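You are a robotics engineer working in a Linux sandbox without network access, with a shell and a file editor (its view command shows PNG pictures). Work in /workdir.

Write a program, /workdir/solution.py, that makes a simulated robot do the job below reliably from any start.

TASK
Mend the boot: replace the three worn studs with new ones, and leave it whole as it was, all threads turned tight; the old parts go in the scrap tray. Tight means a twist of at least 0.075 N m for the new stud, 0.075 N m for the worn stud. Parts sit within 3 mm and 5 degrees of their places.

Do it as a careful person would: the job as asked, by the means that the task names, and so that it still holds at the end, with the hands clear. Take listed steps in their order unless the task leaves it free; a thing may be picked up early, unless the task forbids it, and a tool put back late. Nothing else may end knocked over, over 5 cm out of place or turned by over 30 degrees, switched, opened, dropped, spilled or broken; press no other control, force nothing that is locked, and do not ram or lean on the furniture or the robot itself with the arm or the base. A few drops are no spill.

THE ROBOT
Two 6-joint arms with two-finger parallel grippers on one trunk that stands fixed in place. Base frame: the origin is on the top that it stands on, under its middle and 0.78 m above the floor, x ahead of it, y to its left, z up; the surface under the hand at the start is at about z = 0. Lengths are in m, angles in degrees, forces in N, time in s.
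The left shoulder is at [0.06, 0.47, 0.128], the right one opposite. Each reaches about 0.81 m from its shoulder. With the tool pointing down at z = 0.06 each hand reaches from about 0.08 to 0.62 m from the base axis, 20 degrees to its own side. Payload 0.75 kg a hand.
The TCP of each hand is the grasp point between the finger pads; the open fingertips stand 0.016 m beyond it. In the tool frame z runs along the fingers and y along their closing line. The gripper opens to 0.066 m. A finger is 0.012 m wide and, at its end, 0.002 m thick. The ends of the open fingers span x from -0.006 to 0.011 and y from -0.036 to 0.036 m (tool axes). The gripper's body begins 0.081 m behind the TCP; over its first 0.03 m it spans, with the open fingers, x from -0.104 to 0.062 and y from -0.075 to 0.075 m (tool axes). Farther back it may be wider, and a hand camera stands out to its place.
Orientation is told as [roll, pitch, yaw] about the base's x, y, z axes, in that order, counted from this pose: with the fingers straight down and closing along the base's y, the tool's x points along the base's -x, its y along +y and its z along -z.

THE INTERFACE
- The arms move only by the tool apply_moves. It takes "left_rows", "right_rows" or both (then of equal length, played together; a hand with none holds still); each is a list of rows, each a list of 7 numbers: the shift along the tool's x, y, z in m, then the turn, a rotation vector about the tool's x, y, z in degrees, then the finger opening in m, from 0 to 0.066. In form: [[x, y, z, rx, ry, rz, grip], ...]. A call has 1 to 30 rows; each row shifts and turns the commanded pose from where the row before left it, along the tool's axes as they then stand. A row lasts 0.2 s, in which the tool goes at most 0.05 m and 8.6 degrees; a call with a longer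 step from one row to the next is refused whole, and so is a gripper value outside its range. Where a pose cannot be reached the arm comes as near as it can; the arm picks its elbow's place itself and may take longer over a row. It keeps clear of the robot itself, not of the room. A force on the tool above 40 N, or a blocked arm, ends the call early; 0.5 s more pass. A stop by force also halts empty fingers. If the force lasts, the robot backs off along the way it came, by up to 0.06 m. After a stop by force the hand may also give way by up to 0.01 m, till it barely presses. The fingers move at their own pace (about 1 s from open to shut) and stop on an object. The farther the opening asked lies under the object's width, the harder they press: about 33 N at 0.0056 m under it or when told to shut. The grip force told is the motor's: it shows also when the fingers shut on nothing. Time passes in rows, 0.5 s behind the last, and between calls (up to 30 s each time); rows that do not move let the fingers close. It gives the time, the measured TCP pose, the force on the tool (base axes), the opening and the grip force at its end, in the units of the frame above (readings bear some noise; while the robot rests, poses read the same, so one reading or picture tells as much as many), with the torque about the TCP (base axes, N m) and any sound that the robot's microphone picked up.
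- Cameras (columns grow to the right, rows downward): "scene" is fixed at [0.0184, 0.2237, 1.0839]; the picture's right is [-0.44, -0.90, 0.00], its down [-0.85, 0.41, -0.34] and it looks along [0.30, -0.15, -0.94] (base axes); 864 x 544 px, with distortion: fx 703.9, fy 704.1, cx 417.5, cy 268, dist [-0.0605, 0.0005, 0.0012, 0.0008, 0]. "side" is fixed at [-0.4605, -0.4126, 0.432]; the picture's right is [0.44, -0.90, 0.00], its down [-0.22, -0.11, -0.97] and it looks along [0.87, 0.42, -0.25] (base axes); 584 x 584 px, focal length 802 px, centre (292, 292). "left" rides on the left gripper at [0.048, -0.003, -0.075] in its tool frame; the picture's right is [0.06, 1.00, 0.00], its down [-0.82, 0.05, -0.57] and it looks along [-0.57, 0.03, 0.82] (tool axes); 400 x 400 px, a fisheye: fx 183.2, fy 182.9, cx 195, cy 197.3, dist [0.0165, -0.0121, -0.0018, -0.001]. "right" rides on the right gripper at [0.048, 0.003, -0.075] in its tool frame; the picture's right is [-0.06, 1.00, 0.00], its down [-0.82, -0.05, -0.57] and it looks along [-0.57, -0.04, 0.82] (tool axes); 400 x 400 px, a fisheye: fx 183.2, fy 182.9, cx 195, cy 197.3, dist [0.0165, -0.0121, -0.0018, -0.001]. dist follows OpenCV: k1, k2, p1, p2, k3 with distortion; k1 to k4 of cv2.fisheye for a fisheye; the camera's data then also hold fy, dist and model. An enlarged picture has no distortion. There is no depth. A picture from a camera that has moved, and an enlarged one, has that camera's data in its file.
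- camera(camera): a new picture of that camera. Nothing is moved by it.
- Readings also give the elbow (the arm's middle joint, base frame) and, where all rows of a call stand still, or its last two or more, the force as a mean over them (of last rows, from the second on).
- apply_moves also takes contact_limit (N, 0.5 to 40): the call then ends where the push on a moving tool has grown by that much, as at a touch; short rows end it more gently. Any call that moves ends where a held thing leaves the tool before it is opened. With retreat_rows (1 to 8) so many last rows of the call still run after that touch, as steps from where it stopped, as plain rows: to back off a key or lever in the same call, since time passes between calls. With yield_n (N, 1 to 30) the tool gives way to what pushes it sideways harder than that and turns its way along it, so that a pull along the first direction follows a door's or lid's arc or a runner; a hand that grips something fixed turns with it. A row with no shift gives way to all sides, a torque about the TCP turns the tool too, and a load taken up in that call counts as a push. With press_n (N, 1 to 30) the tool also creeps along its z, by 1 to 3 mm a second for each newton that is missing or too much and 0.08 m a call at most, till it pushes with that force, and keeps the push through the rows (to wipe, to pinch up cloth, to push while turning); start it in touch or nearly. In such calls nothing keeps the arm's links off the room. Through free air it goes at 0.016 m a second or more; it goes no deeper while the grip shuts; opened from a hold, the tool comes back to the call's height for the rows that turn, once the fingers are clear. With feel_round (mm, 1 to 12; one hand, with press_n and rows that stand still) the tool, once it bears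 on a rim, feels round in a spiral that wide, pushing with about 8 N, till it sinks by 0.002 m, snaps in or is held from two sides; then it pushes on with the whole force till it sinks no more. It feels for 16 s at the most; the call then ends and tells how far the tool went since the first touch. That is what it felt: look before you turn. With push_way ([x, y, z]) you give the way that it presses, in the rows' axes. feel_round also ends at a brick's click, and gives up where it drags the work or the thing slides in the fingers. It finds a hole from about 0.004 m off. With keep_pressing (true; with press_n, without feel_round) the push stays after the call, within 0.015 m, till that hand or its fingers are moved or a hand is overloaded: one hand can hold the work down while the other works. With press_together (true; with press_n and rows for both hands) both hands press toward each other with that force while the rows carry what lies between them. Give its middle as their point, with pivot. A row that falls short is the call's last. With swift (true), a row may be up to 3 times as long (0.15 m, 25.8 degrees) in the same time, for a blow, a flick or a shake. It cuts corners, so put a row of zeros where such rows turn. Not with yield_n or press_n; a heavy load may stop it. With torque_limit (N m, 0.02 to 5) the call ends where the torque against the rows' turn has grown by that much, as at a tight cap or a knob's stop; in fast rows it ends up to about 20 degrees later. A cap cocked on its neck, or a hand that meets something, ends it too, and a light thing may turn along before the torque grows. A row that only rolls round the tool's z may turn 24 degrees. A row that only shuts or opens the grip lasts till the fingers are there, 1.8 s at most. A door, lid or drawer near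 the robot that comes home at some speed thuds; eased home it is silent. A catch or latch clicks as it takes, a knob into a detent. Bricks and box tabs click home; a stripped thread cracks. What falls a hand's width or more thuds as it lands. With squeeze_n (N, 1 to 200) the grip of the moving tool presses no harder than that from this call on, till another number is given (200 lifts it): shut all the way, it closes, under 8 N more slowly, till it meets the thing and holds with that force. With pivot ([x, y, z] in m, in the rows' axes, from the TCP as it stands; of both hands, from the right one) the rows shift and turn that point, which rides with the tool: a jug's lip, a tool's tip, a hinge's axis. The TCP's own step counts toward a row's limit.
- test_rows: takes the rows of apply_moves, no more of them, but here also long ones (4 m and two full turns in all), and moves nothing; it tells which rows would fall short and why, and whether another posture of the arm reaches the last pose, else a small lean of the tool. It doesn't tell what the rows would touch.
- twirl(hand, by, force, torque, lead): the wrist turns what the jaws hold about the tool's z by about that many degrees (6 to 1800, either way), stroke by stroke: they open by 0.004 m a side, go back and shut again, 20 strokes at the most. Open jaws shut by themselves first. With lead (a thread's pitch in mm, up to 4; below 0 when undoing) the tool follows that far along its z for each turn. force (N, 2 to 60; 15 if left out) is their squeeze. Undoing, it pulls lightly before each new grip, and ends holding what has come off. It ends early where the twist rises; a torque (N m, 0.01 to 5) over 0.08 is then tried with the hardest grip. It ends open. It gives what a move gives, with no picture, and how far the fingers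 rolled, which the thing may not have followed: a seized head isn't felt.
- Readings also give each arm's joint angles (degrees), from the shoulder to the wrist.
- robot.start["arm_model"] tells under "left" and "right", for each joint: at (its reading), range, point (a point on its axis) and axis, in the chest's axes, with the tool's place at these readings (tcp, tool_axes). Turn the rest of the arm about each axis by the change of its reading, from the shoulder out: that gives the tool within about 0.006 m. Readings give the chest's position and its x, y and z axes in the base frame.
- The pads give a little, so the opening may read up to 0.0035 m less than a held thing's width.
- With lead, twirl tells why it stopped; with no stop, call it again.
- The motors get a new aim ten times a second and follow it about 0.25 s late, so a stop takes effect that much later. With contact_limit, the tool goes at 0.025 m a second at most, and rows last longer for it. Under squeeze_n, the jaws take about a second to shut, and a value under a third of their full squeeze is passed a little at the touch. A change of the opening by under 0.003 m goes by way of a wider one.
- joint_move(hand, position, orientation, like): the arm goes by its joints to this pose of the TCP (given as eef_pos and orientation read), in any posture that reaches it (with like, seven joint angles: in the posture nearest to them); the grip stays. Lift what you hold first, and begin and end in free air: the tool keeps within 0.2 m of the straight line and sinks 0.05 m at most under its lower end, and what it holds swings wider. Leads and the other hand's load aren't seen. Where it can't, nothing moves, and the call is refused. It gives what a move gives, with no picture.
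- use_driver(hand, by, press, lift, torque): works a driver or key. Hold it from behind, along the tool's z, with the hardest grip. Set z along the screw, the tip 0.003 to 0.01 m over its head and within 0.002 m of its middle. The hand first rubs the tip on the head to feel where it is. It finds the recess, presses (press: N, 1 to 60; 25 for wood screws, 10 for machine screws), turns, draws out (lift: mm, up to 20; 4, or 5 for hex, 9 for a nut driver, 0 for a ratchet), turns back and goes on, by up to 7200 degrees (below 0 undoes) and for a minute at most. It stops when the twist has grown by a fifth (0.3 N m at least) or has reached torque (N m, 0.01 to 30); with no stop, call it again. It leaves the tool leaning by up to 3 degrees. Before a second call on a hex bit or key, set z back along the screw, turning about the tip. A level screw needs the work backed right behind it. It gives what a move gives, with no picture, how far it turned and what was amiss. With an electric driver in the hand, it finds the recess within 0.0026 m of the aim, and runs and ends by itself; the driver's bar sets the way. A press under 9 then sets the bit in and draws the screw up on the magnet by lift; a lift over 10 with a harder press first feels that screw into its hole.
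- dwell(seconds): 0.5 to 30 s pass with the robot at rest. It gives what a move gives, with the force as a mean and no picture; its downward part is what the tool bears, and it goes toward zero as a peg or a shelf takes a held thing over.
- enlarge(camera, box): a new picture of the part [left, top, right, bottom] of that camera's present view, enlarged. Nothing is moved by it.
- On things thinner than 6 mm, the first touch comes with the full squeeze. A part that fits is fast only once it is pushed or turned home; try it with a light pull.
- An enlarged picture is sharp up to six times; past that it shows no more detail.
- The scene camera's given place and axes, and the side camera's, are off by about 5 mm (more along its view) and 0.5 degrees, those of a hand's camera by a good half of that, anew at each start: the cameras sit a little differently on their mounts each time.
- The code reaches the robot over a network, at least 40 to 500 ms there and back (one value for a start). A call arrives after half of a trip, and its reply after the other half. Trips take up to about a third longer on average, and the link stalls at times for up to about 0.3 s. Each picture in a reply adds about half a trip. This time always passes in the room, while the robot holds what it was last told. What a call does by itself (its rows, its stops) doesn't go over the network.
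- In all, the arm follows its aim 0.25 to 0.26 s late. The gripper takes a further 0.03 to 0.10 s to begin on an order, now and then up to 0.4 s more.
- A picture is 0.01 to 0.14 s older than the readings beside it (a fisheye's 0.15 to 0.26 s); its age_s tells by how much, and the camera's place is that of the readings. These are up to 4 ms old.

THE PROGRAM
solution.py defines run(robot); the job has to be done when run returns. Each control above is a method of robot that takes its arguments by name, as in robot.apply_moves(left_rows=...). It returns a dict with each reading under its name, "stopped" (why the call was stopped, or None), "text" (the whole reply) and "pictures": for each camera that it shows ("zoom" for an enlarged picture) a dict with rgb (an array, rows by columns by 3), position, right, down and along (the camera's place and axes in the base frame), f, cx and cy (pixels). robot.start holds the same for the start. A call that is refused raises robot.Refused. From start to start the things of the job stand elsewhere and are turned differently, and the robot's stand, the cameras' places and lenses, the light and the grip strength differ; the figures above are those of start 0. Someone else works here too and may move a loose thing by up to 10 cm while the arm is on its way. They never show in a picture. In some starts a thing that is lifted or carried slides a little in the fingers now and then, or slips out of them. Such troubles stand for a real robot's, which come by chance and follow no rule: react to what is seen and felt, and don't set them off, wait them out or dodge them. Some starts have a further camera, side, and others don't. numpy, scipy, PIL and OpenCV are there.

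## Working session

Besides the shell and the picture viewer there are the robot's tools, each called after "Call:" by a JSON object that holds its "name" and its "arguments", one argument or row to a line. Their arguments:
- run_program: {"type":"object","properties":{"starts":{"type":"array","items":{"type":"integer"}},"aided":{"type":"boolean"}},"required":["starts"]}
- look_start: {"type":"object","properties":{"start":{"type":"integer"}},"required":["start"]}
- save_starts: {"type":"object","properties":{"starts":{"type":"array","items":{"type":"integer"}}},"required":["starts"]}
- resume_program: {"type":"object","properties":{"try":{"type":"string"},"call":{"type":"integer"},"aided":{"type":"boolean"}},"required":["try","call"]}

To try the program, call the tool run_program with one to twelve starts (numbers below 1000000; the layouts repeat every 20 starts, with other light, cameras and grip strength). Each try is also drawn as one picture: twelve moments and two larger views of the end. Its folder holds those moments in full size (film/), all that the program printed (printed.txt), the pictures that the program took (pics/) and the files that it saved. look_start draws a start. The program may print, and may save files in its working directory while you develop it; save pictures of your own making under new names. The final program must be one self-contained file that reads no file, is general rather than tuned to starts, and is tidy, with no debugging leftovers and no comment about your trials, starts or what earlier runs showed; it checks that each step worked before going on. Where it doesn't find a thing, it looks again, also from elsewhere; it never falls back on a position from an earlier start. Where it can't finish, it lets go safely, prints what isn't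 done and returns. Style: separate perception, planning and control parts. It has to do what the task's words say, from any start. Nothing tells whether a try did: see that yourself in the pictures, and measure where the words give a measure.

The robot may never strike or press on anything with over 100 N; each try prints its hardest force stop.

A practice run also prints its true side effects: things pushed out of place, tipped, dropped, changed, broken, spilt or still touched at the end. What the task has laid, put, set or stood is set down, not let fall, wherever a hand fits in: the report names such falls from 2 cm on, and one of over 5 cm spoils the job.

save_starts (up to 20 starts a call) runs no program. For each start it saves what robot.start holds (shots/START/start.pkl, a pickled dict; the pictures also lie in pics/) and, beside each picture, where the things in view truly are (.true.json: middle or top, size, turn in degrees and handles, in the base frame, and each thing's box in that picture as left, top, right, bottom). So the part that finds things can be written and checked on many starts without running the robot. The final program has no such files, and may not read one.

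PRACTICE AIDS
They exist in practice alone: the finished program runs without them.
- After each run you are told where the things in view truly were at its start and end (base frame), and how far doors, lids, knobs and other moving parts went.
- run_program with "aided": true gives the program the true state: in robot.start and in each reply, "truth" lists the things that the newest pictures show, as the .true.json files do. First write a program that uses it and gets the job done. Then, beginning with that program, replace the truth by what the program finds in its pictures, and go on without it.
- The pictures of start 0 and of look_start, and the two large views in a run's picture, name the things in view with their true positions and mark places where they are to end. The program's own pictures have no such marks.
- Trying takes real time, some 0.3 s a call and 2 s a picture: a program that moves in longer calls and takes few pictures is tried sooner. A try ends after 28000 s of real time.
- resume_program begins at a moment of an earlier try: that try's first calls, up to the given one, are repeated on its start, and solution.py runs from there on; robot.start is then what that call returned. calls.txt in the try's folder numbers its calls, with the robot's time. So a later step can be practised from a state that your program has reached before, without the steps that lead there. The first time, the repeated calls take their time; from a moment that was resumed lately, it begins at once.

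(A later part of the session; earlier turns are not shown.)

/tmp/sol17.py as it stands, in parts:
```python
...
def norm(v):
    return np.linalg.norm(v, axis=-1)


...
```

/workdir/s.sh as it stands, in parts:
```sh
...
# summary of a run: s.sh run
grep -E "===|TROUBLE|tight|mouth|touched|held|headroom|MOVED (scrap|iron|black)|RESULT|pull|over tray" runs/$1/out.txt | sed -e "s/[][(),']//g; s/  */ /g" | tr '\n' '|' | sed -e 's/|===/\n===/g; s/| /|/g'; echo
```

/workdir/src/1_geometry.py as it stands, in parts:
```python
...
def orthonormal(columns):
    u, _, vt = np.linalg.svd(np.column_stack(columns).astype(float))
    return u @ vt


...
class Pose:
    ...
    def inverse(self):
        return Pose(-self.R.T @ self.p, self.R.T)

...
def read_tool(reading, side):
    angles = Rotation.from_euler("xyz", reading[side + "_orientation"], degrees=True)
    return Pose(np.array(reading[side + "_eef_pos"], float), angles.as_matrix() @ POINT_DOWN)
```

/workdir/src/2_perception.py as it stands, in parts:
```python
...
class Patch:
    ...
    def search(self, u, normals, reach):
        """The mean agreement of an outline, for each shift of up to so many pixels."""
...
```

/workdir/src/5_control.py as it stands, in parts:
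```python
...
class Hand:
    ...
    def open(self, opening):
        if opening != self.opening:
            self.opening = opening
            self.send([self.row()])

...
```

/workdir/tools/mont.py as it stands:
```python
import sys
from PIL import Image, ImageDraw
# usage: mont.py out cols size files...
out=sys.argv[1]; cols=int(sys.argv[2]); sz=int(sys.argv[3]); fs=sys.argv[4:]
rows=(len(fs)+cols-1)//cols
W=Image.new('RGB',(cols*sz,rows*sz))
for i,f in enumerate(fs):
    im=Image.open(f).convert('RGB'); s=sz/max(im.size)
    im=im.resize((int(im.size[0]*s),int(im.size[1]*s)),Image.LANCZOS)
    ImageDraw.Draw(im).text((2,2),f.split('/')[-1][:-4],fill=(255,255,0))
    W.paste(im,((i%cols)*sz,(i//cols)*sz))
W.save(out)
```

```bash
cd /workdir && cat > dev/carry.py <<'EOF'
import re,sys
for r in sys.argv[1:]:
    out=[]; on=False
    for l in open('runs/%s/out.txt'%r):
        if '=== fetch' in l: print(' '.join(out)); out=[r,l.split()[2]]; on=False; last=None
        if 'headroom' in l and out: on=True
        if 'slack' in l and on: on=False
        if 'LOOK' in l and on: out.append('LOOK')
        m=re.search(r" ([lr]) n\d+ .*?\[\s*([-\d.]+)\s+([-\d.]+)\s+([-\d.]+)\s*\] lean ([\d.]+).* g([\d.]+) .*\[\('new ', \[([-\d.]+), ([-\d.]+), ([\d.]+)\]",l)
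        if m and on and 14<float(m[6])<17 and len(out)<22:
            out.append('%d:%.1f'%(float(m[4]),float(m[4])-float(m[9])*1e3))
    print(' '.join(out))
EOF
python3 dev/carry.py 021_start200 021_start204; sed -n 1,400p runs/021_start200/out.txt | grep -A14 "headroom 6.45" | cut -c1-200
```

```text
021_start200 right 37:5.8 45:5.7 210:4.3 213:5.1 217:5.3 LOOK 217:5.2 179:4.7 LOOK 163:5.3 160:5.5 161:5.1 161:5.2 161:5.0 158:4.8 158:4.6 157:3.9 157:3.9 157:3.9 157:4.8
021_start200 right 33:1.2 39:1.1 214:1.0 215:1.0 209:2.9 LOOK 211:1.9 178:2.0 LOOK 163:1.6 158:1.8 159:2.6 157:2.6 155:1.7 155:1.7 155:1.7 158:2.4 157:1.9 157:2.5 155:1.7
021_start200 left 34:2.4 42:1.9 213:1.3 214:1.3 208:2.7 LOOK 212:6.0 183:5.9 LOOK 163:5.3 161:5.1 159:5.2 159:5.1 159:5.2 161:5.4 159:5.8 159:5.6 159:5.5 159:5.5 159:5.1

021_start204 left 29:-2.7 37:-2.6 208:-2.9 208:-2.7 202:-2.4 LOOK 202:-3.2 174:-2.7 LOOK 154:-3.7 153:-3.7 151:-3.7 150:-3.5 150:-3.5 150:-3.5 150:-3.5 150:-3.5 150:-3.7 150:-3.0
021_start204 right 30:-2.0 34:-1.3 207:-1.2 206:-1.6 209:-0.7 LOOK 211:-1.0 176:-1.4 LOOK 157:-1.5 154:-1.4 152:-1.6 152:-1.5 152:-1.6 152:-1.3 152:-1.2 155:-1.6 156:-1.1 155:-1.1 155:-0.9
021_start204 left 31:-1.2 41:-0.7 210:-0.7 210:-1.2 204:-1.4 LOOK 201:0.0 174:-0.6 LOOK 156:-0.8 156:-0.6 157:-0.9 156:-0.8 154:-0.5 154:-0.7 154:-0.5 154:-0.2 162:-0.2 162:-0.6 156:-0.2
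    headroom 6.45
  #121 t202 r n5  [256.8  52.3  57.9] lean 0.5 w-52 el48 g0.0 F [1.5 4.4 0. ] Tz -0.02  [('new ', [0.255, 0.043, 0.032], 180.0, 0)] 
    aim [0.05, 0.1, -0.72, 0.12, -0.13, 0.0] [ 0  0 -1  0  1  0]
  #122 t204 r n1  [256.8  52.3  57.9] lean 0.5 w-52 el48 g29.0 F [ 0.6  0.5 -0.2] Tz 0.02   
  #123 t206 r n7  [256.9  51.4  40.9] lean 0.0 w-52 el49 g29.0 F [-2.4 -9.8 -0.8] Tz -0.02   
    aim [0.09, 0.6, -1.35, -0.03, 0.72, -0.24] [ 0  1  1 -1 -1  0]
  #124 t207 r n4  [255.6  49.4  37.7] lean 0.4 w-52 el50 g29.0 F [2.7 8.2 0.8] Tz -0.03   
    aim [0.09, 0.18, 0.56, 0.09, -0.62, -0.2] [0 0 1 0 1 0]
  #125 t208 r n4  [255.2  48.6  37.9] lean 0.7 w-52 el50 g29.0 F [-3.1 -5.4 -2.1] Tz -0.02   
    aim [0.09, 0.18, 0.17, 0.14, -0.12, 0.17] [ 0  0 -1 -1  1  0]
  #126 t210 r n4  [256.   48.6  38.5] lean 0.7 w-52 el50 g29.0 F [-2.  -1.9 -0.3] Tz 0.02   
    aim [0.09, 0.18, 0.24, -0.02, -0.05, 0.12] [ 0  0 -1 -1  1  0]
    settle 3 [0.2 0.7 1.1] 0.678
  #127 t211 r n1 {'squeeze_n': 200} [255.9  49.7  40.7] lean 0.4 w-52 el50 g13.2 F [-1.4 -4.6  0.2] Tz -0.01  [('new ', [0.255, 0.043, 0.032], 180.0, 0)] 
  #128 t212 r n1  [255.9  49.8  40.8] lean 0.4 w-52 el50 g29.1 F [-0.9 -3.1 -0.3] Tz 0.01   
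```

```bash
cd /workdir && grep -E "===|LOOK|headroom|touched|close-up" runs/021_start200/out.txt | sed -e "s/[][(),']//g; s/  */ /g; s/ own.*lev/ lev/; s/vis\( [0-9]\)* //" | awk '/close-up/{printf "(%s%s %s) ",$2,substr($3,1,1),$4; next} {print}' | cut -c1-220
```

```text
=== take out right 346.3 -149.8 125.2
(4w 0.781) (1n 0.563)  LOOK right 4wZ:0.0/1.5 2n:0.3 3w:0.2 0n:0.4 1nZ:0.0/-1.5 lev 138.5 21.9 brd 0. 0. -0.
(4w 0.731) (5w 0.373) (8n 0.612)  LOOK right 5w:0.4 4wZ:0.0/0.4 8nZ:0.0/-1.3 2n:0.2 lev 140.6 25.2 brd 0. 0. 0.
 headroom 1.94
=== scrap right
=== fetch right 256.3 54.9 25.2
(6n 0.767) (5w 0.585)  LOOK right 6nZ:0.0/-1.0 7n:0.2 8n:0.2 5wZ:0.0/1.4 lev 142.4 27.8 brd -0.2 -0.2 -0.1
(6n 0.79) (8n 0.812) (7n 0.76)  LOOK right 6nZ:0.0/0.4 8nZ:0.0/0.2 7nZ:0.0/-0.4 lev 142.2 28.2 brd -0.4 -0. -0.1
 headroom 6.45
=== put in right 352.4 -144.8 142.2
(4s 0.702) (1n 0.497)  LOOK right 0n:0.2 2n:0.5 4sZ:0.1/-1.6 3w:0.7 1nZ:0.1/1.6 5w:0.3 lev 142.8 28.9 brd 0. -0.3 0. 
(0n 0.687) (2n 0.789) (3w 0.683)  LOOK right 0nZ:0.0/0.4 2nZ:0.0/0.3 3wZ:0.0/1.7 lev 142.7 28.9 brd -0.1 -0.3 0. 
 touched -0.3 0.5 -0.3
=== take out right 415. -84. 142.7
(3w 0.703) (5w 0.608)  LOOK right 2n:0.1 3wZ:0.0/1.4 1n:0.5 5wZ:0.1/-0.3 lev 142.7 27.6 brd 0.1 -0.2 0. 
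(3w 0.731) (4n 0.325) (2n 0.775)  LOOK right 4n:0.6 2nZ:0.0/-0.1 0n:0.3 3wZ:0.0/0.5 lev 142.0 26.3 brd 0. -0.4 0. 
 headroom 3.22
=== scrap right
=== fetch right 260.7 2.6 26.3
(8n 0.784) (4n 0.434)  LOOK right 0n:0.1 7n:0.4 8nZ:0.0/7.5 4n:0.2 lev 142.0 26.2 brd -0.2 -0.2 0.1
(8n 0.696) (7n 0.768)  LOOK right 8nZ:0.0/0.8 7nZ:0.0/-1.3 lev 142.2 26.3 brd -0.4 -0.3 0.1
 headroom 1.23
=== put in right 418.6 -84.1 142.2
(3s 0.751) (5w 0.556)  LOOK right 2n:0.4 0n:0.3 3sZ:0.1/1.3 5wZ:0.0/0.7 1n:0.7 4n:0.2 lev 141.9 26.1 brd -0.1 -0.3 0.1
(5w 0.674) (1n 0.596)  LOOK right 5wZ:0.1/0.2 1nZ:0.0/-0.1 lev 141.9 26.1 brd -0.3 -0.3 0.2
 touched -0.3 -0.4 0.9
 touched -0.6 0.1 -0.6
=== take out left 363.4 41. 141.9
(5w 0.717) (2n 0.596)  LOOK left 5wZ:0.0/1.6 7n:0.2 1n:0.3 0n:0.1 3n:0.3 4n:0.5 2nZ:0.0/-2.6 lev 142.7 26.8 brd -0.5 -0.8 0.2
(5w 0.685) (4n 0.409) (7n 0.66)  LOOK left 1n:0.3 7nZ:0.0/-1.0 0n:0.0 5wZ:0.0/1.5 4n:0.2 lev 142.5 26.7 brd -0.4 -0.8 0.2
 headroom 3.93
=== scrap left
=== fetch left 260.3 93.9 26.7
(7n 0.742) (0n 0.621)  LOOK left 5s:1.3 7nZ:0.0/-0.6 0nZ:0.1/0.3 lev 142.4 26.7 brd -0.3 -0.9 0.1
(7n 0.657)  LOOK left 7nZ:0.0/-0.5 lev 142.0 26.4 brd -0.9 -1.1 0.3
 headroom 2.94
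=== put in left 363.6 39. 142. 
(5s 0.688) (2n 0.489)  LOOK left 1n:0.6 5sZ:0.1/1.5 3n:0.6 0n:0.4 2nZ:0.0/-4.6 lev 142.2 26.5 brd -0.3 -1. 0.2
(5s 0.518) (1n 0.706)  LOOK left 1nZ:0.1/0.8 5sZ:0.1/0.9 lev 142.4 26.8 brd -0.3 -1.2 0.3
 touched -0.2 0.1 2.6
 touched 0.1 0.6 -0.5
```

```bash
cd /workdir && grep -A24 "=== put in left" runs/021_start200/out.txt | sed -e "s/[][(),']//g; s/  */ /g" | cut -c1-200; sed -n 540,548p runs/021_start200/calls.txt | cut -c1-250; ls runs/021_start200/pics | tail -40 | tr '\n' ' '
```

```text
=== put in left 363.6 39. 142. 
 #533 t917 l n17 256.9 94.1 213.3 lean 0.9 w-123 el71 g15.3 F -1.1 1.5 -1.6 Tz -0.00 new 0.254 0.092 0.212 180.0 1 
 aim 0.21 -0.08 0.04 -0.39 0.09 0.19 0 1 -1 -1 1 0
 #534 t920 l n11 257. 93.5 214.3 lean 0.9 w120 el71 g15.3 F -1.9 4. -2.5 Tz -0.01 new 0.252 0.09 0.213 -63.0 2 
 #535 t922 l n8 364.6 36.9 208.7 lean 5.7 w120 el39 g15.3 F 4.9 -9.5 3.4 Tz 0.03 new 0.359 0.033 0.206 -55.0 5 
 aim -0.06 0.87 -0.88 0.11 0.31 -0.23 -1 1 -1 -1 1 0
 MOVED new stud 359. 33. 206. -55 5 #536
 close-up 5 socket 0.688 False 0.0204
 close-up 2 new 0.489 False -2
 LOOK left vis 0 1 2 3 4 5 1n:0.6 5sZ:0.1/1.5 3n:0.6 0n:0.4 2nZ:0.0/-4.6 own -0. -0. 0.2 -0. 0.1 0. lev 142.2 26.5 brd -0.3 -1. 0.2
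 held 0.569 -1.4 0.1 24. 0.4 0.4 -0. guess -0.3 -0.4 23.1 -0.2 -0.5 0. 
 #540 t927 l n12 362. 37. 212. lean 5.7 w-155 el39 g15.3 F -0.6 1.7 -2.8 Tz 0.01 new 0.358 0.034 0.206 -141.0 6 
 #541 t929 l n5 364.9 39.1 183.9 lean 2.2 w-155 el40 g15.3 F -5.3 6.8 -3.9 Tz -0.04 new 0.361 0.036 0.178 -140.0 2 
 aim -0.1 -0.13 -0.56 0.11 0.5 0.18 -1 1 -1 0 1 0
 MOVED new stud 361. 36. 178. -140 2 #542
 close-up 5 socket 0.518 False 0.00141
 close-up 1 new 0.706 False 0.822
 LOOK left vis 1 5 1nZ:0.1/0.8 5sZ:0.1/0.9 own -0. 0.1 -0.3 0. 0.1 -0.2 lev 142.4 26.8 brd -0.3 -1.2 0.3
 held 0.488 -0.8 -0. 25.5 0.8 0.6 -0. guess -0.8 0.1 23.1 0.4 0.4 -0. 
 #546 t932 l n6 361.5 37.2 163.3 lean 1.2 w-155 el40 g15.3 F 0.7 -2. 2.1 Tz -0.01 new 0.357 0.034 0.158 -140.0 1 
 aim 0.23 0.02 -0.2 0.31 -0.05 0.02 1 1 -1 1 1 0
 #547 t934 l n5 364.2 38.9 161.1 lean 0.8 w-155 el40 g15.3 F 2. -3.9 0.8 Tz -0.01 new 0.36 0.035 0.156 -140.0 1 
 aim 0.07 0.01 -0.28 0.09 -0.13 -0.09 0 0 1 -1 -1 0
 #548 t935 l n4 364.2 38.5 159.2 lean 0.8 w-155 el41 g15.3 F 2.4 -5.2 -0.3 Tz -0.02 new 0.36 0.035 0.154 -140.0 0 
 aim 0.17 0.01 -0.02 -0.07 -0.24 0.0 0 0 1 0 0 0
540 927.4 s apply_moves
541 929.0 s apply_moves
542 929.1 s camera
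543 929.6 s enlarge
544 929.8 s enlarge
545 930.4 s enlarge
546 932.4 s apply_moves
547 934.0 s apply_moves
548 935.4 s apply_moves
547_left.json 547_left.png 564_left.json 564_left.png 565_zoom.json 565_zoom.png 566_zoom.json 566_zoom.png 569_left.json 569_left.png 570_zoom.json 570_zoom.png 591_left.json 591_left.png 592_zoom.json 592_zoom.png 593_zoom.json 593_zoom.png 594_zoom.json 594_zoom.png 597_left.json 597_left.png 598_zoom.json 598_zoom.png 599_zoom.json 599_zoom.png 600_zoom.json 600_zoom.png 684_scene.json 684_scene.png 685_zoom.json 685_zoom.png 686_zoom.json 686_zoom.png 687_scene.json 687_scene.png 688_left.json 688_left.png 689_right.json 689_right.png 
```

```bash
cd /workdir && python3 - <<'EOF'
import json,numpy as np
exec(open('src/1_geometry.py').read())
import pickle
st=pickle.load(open('shots/0/start.pkl','rb'))
P=st['pictures']['left']; cam=Pose(np.array(P['position']),orthonormal([P[k] for k in('right','down','along')]))
M=read_tool(st,'left').inverse()@cam
for n in (564,569,591,597):
    j=json.load(open('runs/021_start200/pics/%d_left.json'%n))
    c=Pose(np.array(j['position']),orthonormal([j[k] for k in('right','down','along')]))
    T=c@M.inverse(); print(n,(T.p+.015*T.R[:,2])*1e3, T.R[:,2].round(3), j.get('age_s'))
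EOF
grep -A12 "=== fetch left" runs/021_start200/out.txt | sed -e "s/[][(),']//g; s/  */ /g" | cut -c1-160 | grep "#"
```

```text
564 [256.88900796  87.10580712 217.01631584] [ 0.06   0.008 -0.998] 0.251
569 [259.15055947  84.19035892  63.8413095 ] [ 0.051  0.024 -0.998] 0.234
591 [361.49922184  27.70111657 205.0226854 ] [ 0.112 -0.052 -0.992] 0.236
597 [362.07026075  31.13244335 179.41944481] [ 0.078 -0.002 -0.997] 0.241
 #507 t874 l n3 268.9 -150.5 214.4 lean 39.2 w84 el41 g29.4 F -2.5 8.4 -3.3 Tz -0.04 
 #508 t878 l n14 256.9 94.9 219.1 lean 0.9 w89 el72 g29.4 F -0.9 1.3 -1.3 Tz -0.00 
 #509 t879 l n1 255.8 94.8 219.1 lean 0.9 w89 el72 g66.2 F -2.2 3.6 -2.1 Tz 0.00 
 #513 t883 l n10 256.9 94.2 219.7 lean 1.1 w-121 el72 g66.2 F -1.1 2.4 -0.4 Tz 0.02 
 #514 t886 l n10 260.9 89.9 67.2 lean 0.3 w-122 el93 g66.2 F 1.2 -4.3 -1.6 Tz 0.07 
```

```bash
cd /workdir && cat > dev/carry0.py <<'EOF'
import re,sys,glob
for f in sorted(glob.glob('runs/01[67]_start*/out.txt')):
    out=[]; on=False
    for l in open(f):
        m=re.search(r" ([lr]) n\d+ .*?\[\s*([-\d.]+)\s+([-\d.]+)\s+([-\d.]+)\s*\] lean ([\d.]+).* g([\d.]+) .*\[\('new ', \[([-\d.]+), ([-\d.]+), ([\d.]+)\]",l)
        if m and not on and float(m[4])<50 and 14<float(m[6])<17: on=True; out=[f[5:-8],m[1]]
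        if on and m and len(out)<16: out.append('%.1f'%(float(m[4])-float(m[9])*1e3))
        if on and 'held' in l: out.append('H'+l.split('[')[1].split(']')[0].split()[2])
        if on and 'mouth' in l: print(' '.join(out), l.split('[')[1].split(']')[0].split()[2]); on=False
EOF
python3 dev/carry0.py
```

```text
016_start1 l -4.9 -5.5 -7.3 -7.7 -7.1 H17.3 -6.9 -7.4 H17.3 -7.0 -7.3 -6.4 -7.1 -7.2 7.
016_start1 l -3.8 -4.4 -5.1 -2.1 -2.3 H21.5 -1.9 -2.4 H22.8 -2.0 -2.8 -2.1 -2.3 -3.2 3.4
016_start1 r -3.0 -3.4 -3.4 -3.2 H19.8 -3.3 H19.9 -3.2 -2.8 -3.0 -2.5 -2.3 -3.6 -3.3 5.4
016_start16 l -0.7 -1.7 -2.7 -2.1 H19.7 -1.0 -0.9 H19.8 -1.1 -0.5 -1.0 -0.6 -1.1 -1.2 5.6
016_start16 l -1.0 -1.2 -1.9 -1.8 H19.4 -1.3 -2.1 H19.8 -2.3 -2.8 -2.4 -2.8 -2.7 -2.7 3.8
016_start19 l -6.0 -6.7 -8.2 -8.4 H18.4 -8.2 -7.8 H17.8 -7.8 -8.0 -8.1 -8.1 -8.2 6.2
016_start19 l -2.4 -2.9 -3.5 -1.6 -2.3 H21.8 -1.3 -2.0 H22.3 -2.8 -2.6 -3.0 -2.8 -2.1 4.8
016_start19 l -3.9 -3.7 -3.3 -3.1 -3.5 H21.8 -3.0 -2.7 H22.6 -4.8 -4.9 -4.8 -4.5 -5.0 3.6
017_start200 r -2.7 -2.3 -2.5 -2.2 H17.4 -1.7 H18.2 -2.3 -2.4 -1.6 -1.6 -2.2 -2.1 -1.8 5.6
017_start200 r 1.3 0.8 1.5 1.8 3.9 H22.5 3.6 3.2 H23.6 4.0 4.0 3.8 3.5 3.3 5.4
017_start200 l 1.5 1.6 1.3 1.6 3.1 H20.4 6.4 6.1 H23.1 6.3 7.0 6.5 6.4 6.4 5.3
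017_start201 l -5.0 -5.3 -6.7 -6.5 -7.2 H19.7 -7.7 -8.0 H20.7 -7.4 -7.5 -7.1 -7.5 -7.1 4.3
017_start202 r -3.1 -4.0 -3.2 -4.0 -3.6 H22.6 -3.4 H23.6 -2.8 -3.2 -3.0 -2.8 -3.1 -3.2 3.9
017_start202 r -2.4 -3.3 -3.3 -2.9 -3.9 H21.6 -3.8 -4.0 H22.2 -4.0 -3.8 -4.0 -4.2 -4.0 4.6
017_start202 l -3.0 -3.8 -4.4 -3.9 -2.4 H21.3 -2.0 -1.8 H22.5 -2.5 -2.5 -2.6 -2.1 -3.0 4.9
017_start203 l -4.4 -4.4 -5.1 -5.1 -4.9 H18.8 -4.9 -5.3 H19.7 -4.6 -5.3 -4.7 -4.8 -4.9 5.6
017_start203 r -5.9 -6.6 -5.5 -5.2 H19.3 -6.6 H18.5 -4.8 -5.7 -4.9 -4.9 -5.1 -5.1 -5.3 5.7
017_start204 l -6.5 -6.8 -8.3 -8.4 -7.1 H19.8 -7.6 -7.6 H19.8 -7.5 -7.0 -7.3 -6.6 -7.2 6.4
017_start205 l -2.6 -2.9 -1.7 -2.3 -1.4 H22.1 -1.7 -1.8 H23. -1.3 -1.6 -1.3 -1.6 -1.7 5.3
017_start207 l -4.4 -5.0 -7.8 -7.2 -6.6 H19.4 -5.2 -5.5 H20.7 -6.0 -5.4 -5.4 -6.1 -6.3 5.2
017_start210 r -6.7 -6.3 -5.2 -4.7 -5.1 H21.7 -5.3 -5.5 H22.4 -6.6 -6.6 -6.9 -6.0 -6.1 4.6
017_start216 l -1.5 -1.8 -2.4 -2.1 H21.1 -2.0 -1.9 H20.9 -2.4 -2.2 -2.0 -2.5 -2.9 -2.4 5.
017_start216 l -3.9 -3.1 -4.6 -4.3 -3.9 H18.4 -5.2 -4.2 H18.6 -4.4 -4.9 -4.2 -4.6 -4.6 5.6
017_start216 l -2.8 -2.7 -4.0 -3.9 H20.6 -3.9 -4.2 H20.7 -5.8 -5.9 -5.4 -6.0 -6.2 -5.4 3.5
017_start219 l -7.2 -8.3 -9.1 -9.1 H18.4 -7.8 -7.8 H19.1 -8.3 -7.5 -8.3 -8.1 -7.9 -7.3 5.
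017_start219 l -3.0 -3.9 -3.0 -3.7 -4.6 H19.7 -3.3 -4.3 H21. -4.6 -4.3 -4.5 -4.9 -4.7 4.1
017_start219 l -3.7 -3.8 -4.5 -3.8 -3.8 H20.1 -4.1 -4.1 H20.9 -5.0 -4.5 -5.0 -4.8 -4.6 4.2
017_start228 l -4.8 -5.4 -5.6 -5.7 -4.7 H18.1 -3.0 -3.5 H18.4 -4.0 -3.3 -4.2 -4.2 -3.6 6.6
017_start233 r -7.6 -8.4 -8.1 -7.5 H19.2 -7.4 H19.7 -7.7 -7.7 -8.2 -8.1 -7.4 -7.5 -7.6 5.
017_start233 r -6.8 -6.3 -6.6 -6.9 -4.3 H21.2 -4.1 -4.0 H22.8 -4.0 -4.2 -3.8 -3.8 -4.5 4.4
017_start233 l -4.4 -4.7 -5.6 -3.0 -0.2 H20.7 1.2 0.8 H22.8 1.1 1.0 0.5 0.7 0.4 6.1
```

```bash
cd /workdir && python3 tools/mont.py /tmp/m.png 2 520 runs/021_start200/pics/594_zoom.png runs/021_start200/pics/600_zoom.png; python3 -c "
import json
for n in (594,600): j=json.load(open('/workdir/runs/021_start200/pics/%d_zoom.json'%n)); print({k:j[k] for k in j if k in('f','cx','cy','box','width','height')})"; grep -h "held" runs/017_start200/out.txt runs/017_start233/out.txt | sed -e "s/[][(),']//g; s/  */ /g"
```

```text
{'f': 802.2, 'cx': 226.2, 'cy': 251.2}
{'f': 804.4, 'cx': 221.4, 'cy': 244.0}
 held 0.582 1. -0.4 17.4 1.6 1.8 -0. guess 1.8 -1.3 17.4 0.4 0.3 -0. 
 held 0.581 0.6 -0.4 18.2 1.3 2. -0. guess 1. -0.4 17.4 1.6 1.8 -0. 
 held 0.561 -0.1 -0.1 22.5 -0.9 -0.2 0. guess 0.6 0.4 21.8 -0.4 -0.1 0. 
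 held 0.589 -0.4 -0.2 23.6 0.1 1.8 -0. guess -0.1 -0.1 22.5 -0.9 -0.2 0. 
 held 0.57 -0.4 0.1 20.4 0.1 0.9 -0. guess 0.2 0.6 18.2 -1. 0.1 0. 
 held 0.528 -0.3 -0.1 23.1 1.2 0.9 -0. guess -0.4 0.1 20.4 0.1 0.9 -0. 
 held 0.616 -1.3 -0.4 19.2 0.3 0.9 -0. guess -0.4 -0.8 18.6 0.1 -0.4 0. 
 held 0.587 -1.6 -0.3 19.7 -0.2 1.2 0. guess -1.3 -0.4 19.2 0.3 0.9 -0. 
 held 0.577 0.2 -0.4 21.2 1.4 0.6 -0. guess 0.6 -1.7 20.6 0.1 0.2 -0. 
 held 0.569 -0.6 -0.6 22.8 1.9 2.3 -0. guess 0.2 -0.4 21.2 1.4 0.6 -0. 
 held 0.589 -0.6 0.1 20.7 0.7 1.1 -0. guess -0.6 -0.5 18.2 1. -0.1 0. 
 held 0.545 -0.6 0. 22.8 0.5 1.3 -0. guess -0.6 0.1 20.7 0.7 1.1 -0. 
```

View /tmp/m.png

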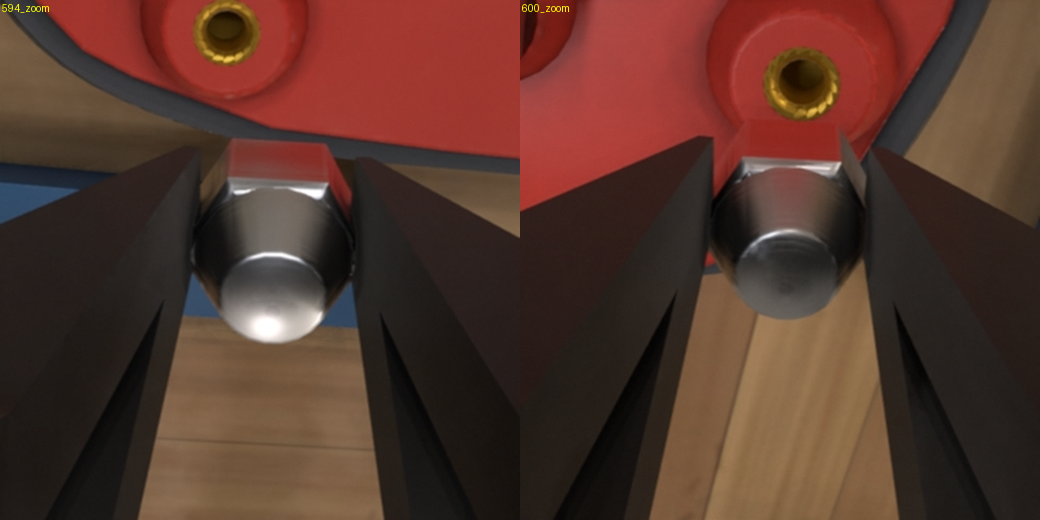

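```bash
cd /workdir && cat > dev/k5.py <<'EOF'
import re,sys,glob,numpy as np
np.set_printoptions(precision=2,suppress=True,linewidth=200)
D=[]
for f in glob.glob('runs/021_start*/out.txt'):
    L=open(f).read().split('\n')
    for i,l in enumerate(L):
        m=re.search(r" ([lr]) n(\d+) +\[\s*([-\d.]+)\s+([-\d.]+)\s+([-\d.]+)\s*\] lean ([\d.]+) w(-?\d+) el(\d+) g([\d.]+) F \[\s*([-\d.]+)\s+([-\d.]+)\s+([-\d.]+)\s*\]",l)
        if m and float(m[9])>27:
            p=np.array([float(m[k]) for k in(3,4,5)]); o=p[:2]-[60,470 if m[1]=='l' else -470]; R=np.linalg.norm(o); o/=R
            F=np.array([float(m[k]) for k in(10,11,12)])
            a=re.search(r'aim \[(.*?)\] \[(.*?)\]',L[i+1])
            D.append([float(m[8]),R,p[2],F[:2]@o,F[2]]+([float(v) for v in a[1].split(',')]+[float(v) for v in a[2].split()] if a else [np.nan]*12))
D=np.array(D)
for lo,hi,zl,zh in((36,46,100,175),(46,60,100,175),(60,85,100,175),(36,60,0,80),(60,100,0,80),(100,130,0,80)):
    S=D[(D[:,0]>=lo)&(D[:,0]<hi)&(D[:,2]>zl)&(D[:,2]<zh)]
    if len(S)<5: continue
    c=np.polyfit(S[:,3],S[:,4],1); print(lo,hi,zl,len(S),'R %.0f'%S[:,1].mean(),'sd Fr %.1f Fz %.1f'%(S[:,3].std(),S[:,4].std()),'fit',c,'res %.2f'%(S[:,4]-np.polyval(c,S[:,3])).std())
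    A=S[~np.isnan(S[:,5])]
    for j in (0,1,2,3,4):
        B=A[A[:,11+j]!=0]
        if len(B)>3: print('    joint',j,len(B),'resid*dir mean %.2f sd %.2f'%((B[:,5+j]*B[:,11+j]).mean(),(B[:,5+j]*B[:,11+j]).std()),'mean %.2f'%B[:,5+j].mean(), 'corr with Fr %.2f'%np.corrcoef(B[:,5+j],B[:,3])[0,1])
EOF
python3 dev/k5.py
```

```text
36 46 100 148 R 556 sd Fr 5.2 Fz 2.0 fit [ 0.35 -0.03] res 0.76
    joint 0 6 resid*dir mean 0.08 sd 0.21 mean -0.02 corr with Fr 0.31
    joint 1 5 resid*dir mean -0.01 sd 0.42 mean -0.01 corr with Fr 0.09
    joint 2 46 resid*dir mean -0.06 sd 0.40 mean 0.03 corr with Fr 0.16
    joint 3 30 resid*dir mean 0.02 sd 0.15 mean -0.03 corr with Fr -0.24
    joint 4 52 resid*dir mean 0.09 sd 0.31 mean -0.04 corr with Fr -0.32
46 60 100 61 R 519 sd Fr 4.9 Fz 1.9 fit [ 0.36 -0.14] res 0.69
    joint 1 4 resid*dir mean 0.06 sd 0.18 mean 0.05 corr with Fr 0.37
    joint 2 12 resid*dir mean -0.10 sd 0.28 mean -0.11 corr with Fr 0.34
    joint 3 10 resid*dir mean 0.09 sd 0.13 mean 0.00 corr with Fr -0.30
    joint 4 12 resid*dir mean 0.11 sd 0.29 mean -0.04 corr with Fr -0.54
60 85 100 102 R 444 sd Fr 2.6 Fz 1.2 fit [ 0.37 -0.37] res 0.74
    joint 0 4 resid*dir mean -0.01 sd 0.17 mean 0.11 corr with Fr -0.63
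    joint 1 4 resid*dir mean 0.17 sd 0.22 mean -0.03 corr with Fr 0.79
    joint 2 27 resid*dir mean -0.12 sd 0.31 mean 0.07 corr with Fr -0.32
    joint 3 26 resid*dir mean 0.03 sd 0.19 mean -0.05 corr with Fr 0.01
    joint 4 29 resid*dir mean 0.06 sd 0.25 mean -0.08 corr with Fr -0.19
36 60 0 17 R 573 sd Fr 5.6 Fz 1.0 fit [ 0.12 -0.24] res 0.73
    joint 1 4 resid*dir mean 0.46 sd 0.41 mean 0.46 corr with Fr -0.23
    joint 2 11 resid*dir mean -0.01 sd 0.71 mean -0.16 corr with Fr 0.43
    joint 3 7 resid*dir mean -0.05 sd 0.10 mean 0.09 corr with Fr 0.48
    joint 4 11 resid*dir mean -0.10 sd 0.48 mean 0.01 corr with Fr -0.58
60 100 0 9 R 465 sd Fr 2.5 Fz 0.9 fit [ 0.26 -1.4 ] res 0.65
    joint 1 4 resid*dir mean 0.17 sd 0.47 mean 0.17 corr with Fr 0.86
    joint 2 6 resid*dir mean -0.05 sd 0.39 mean -0.06 corr with Fr -0.74
    joint 3 6 resid*dir mean 0.08 sd 0.17 mean 0.07 corr with Fr -0.10
    joint 4 6 resid*dir mean 0.09 sd 0.10 mean -0.09 corr with Fr 0.07
100 130 0 10 R 364 sd Fr 2.4 Fz 1.2 fit [ 0.14 -0.73] res 1.18
    joint 1 4 resid*dir mean 0.22 sd 0.08 mean 0.22 corr with Fr -0.19
    joint 2 4 resid*dir mean -0.03 sd 0.24 mean -0.03 corr with Fr -0.50
    joint 3 4 resid*dir mean 0.07 sd 0.22 mean 0.07 corr with Fr -0.65
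    joint 4 5 resid*dir mean 0.17 sd 0.22 mean -0.21 corr with Fr 0.10
```

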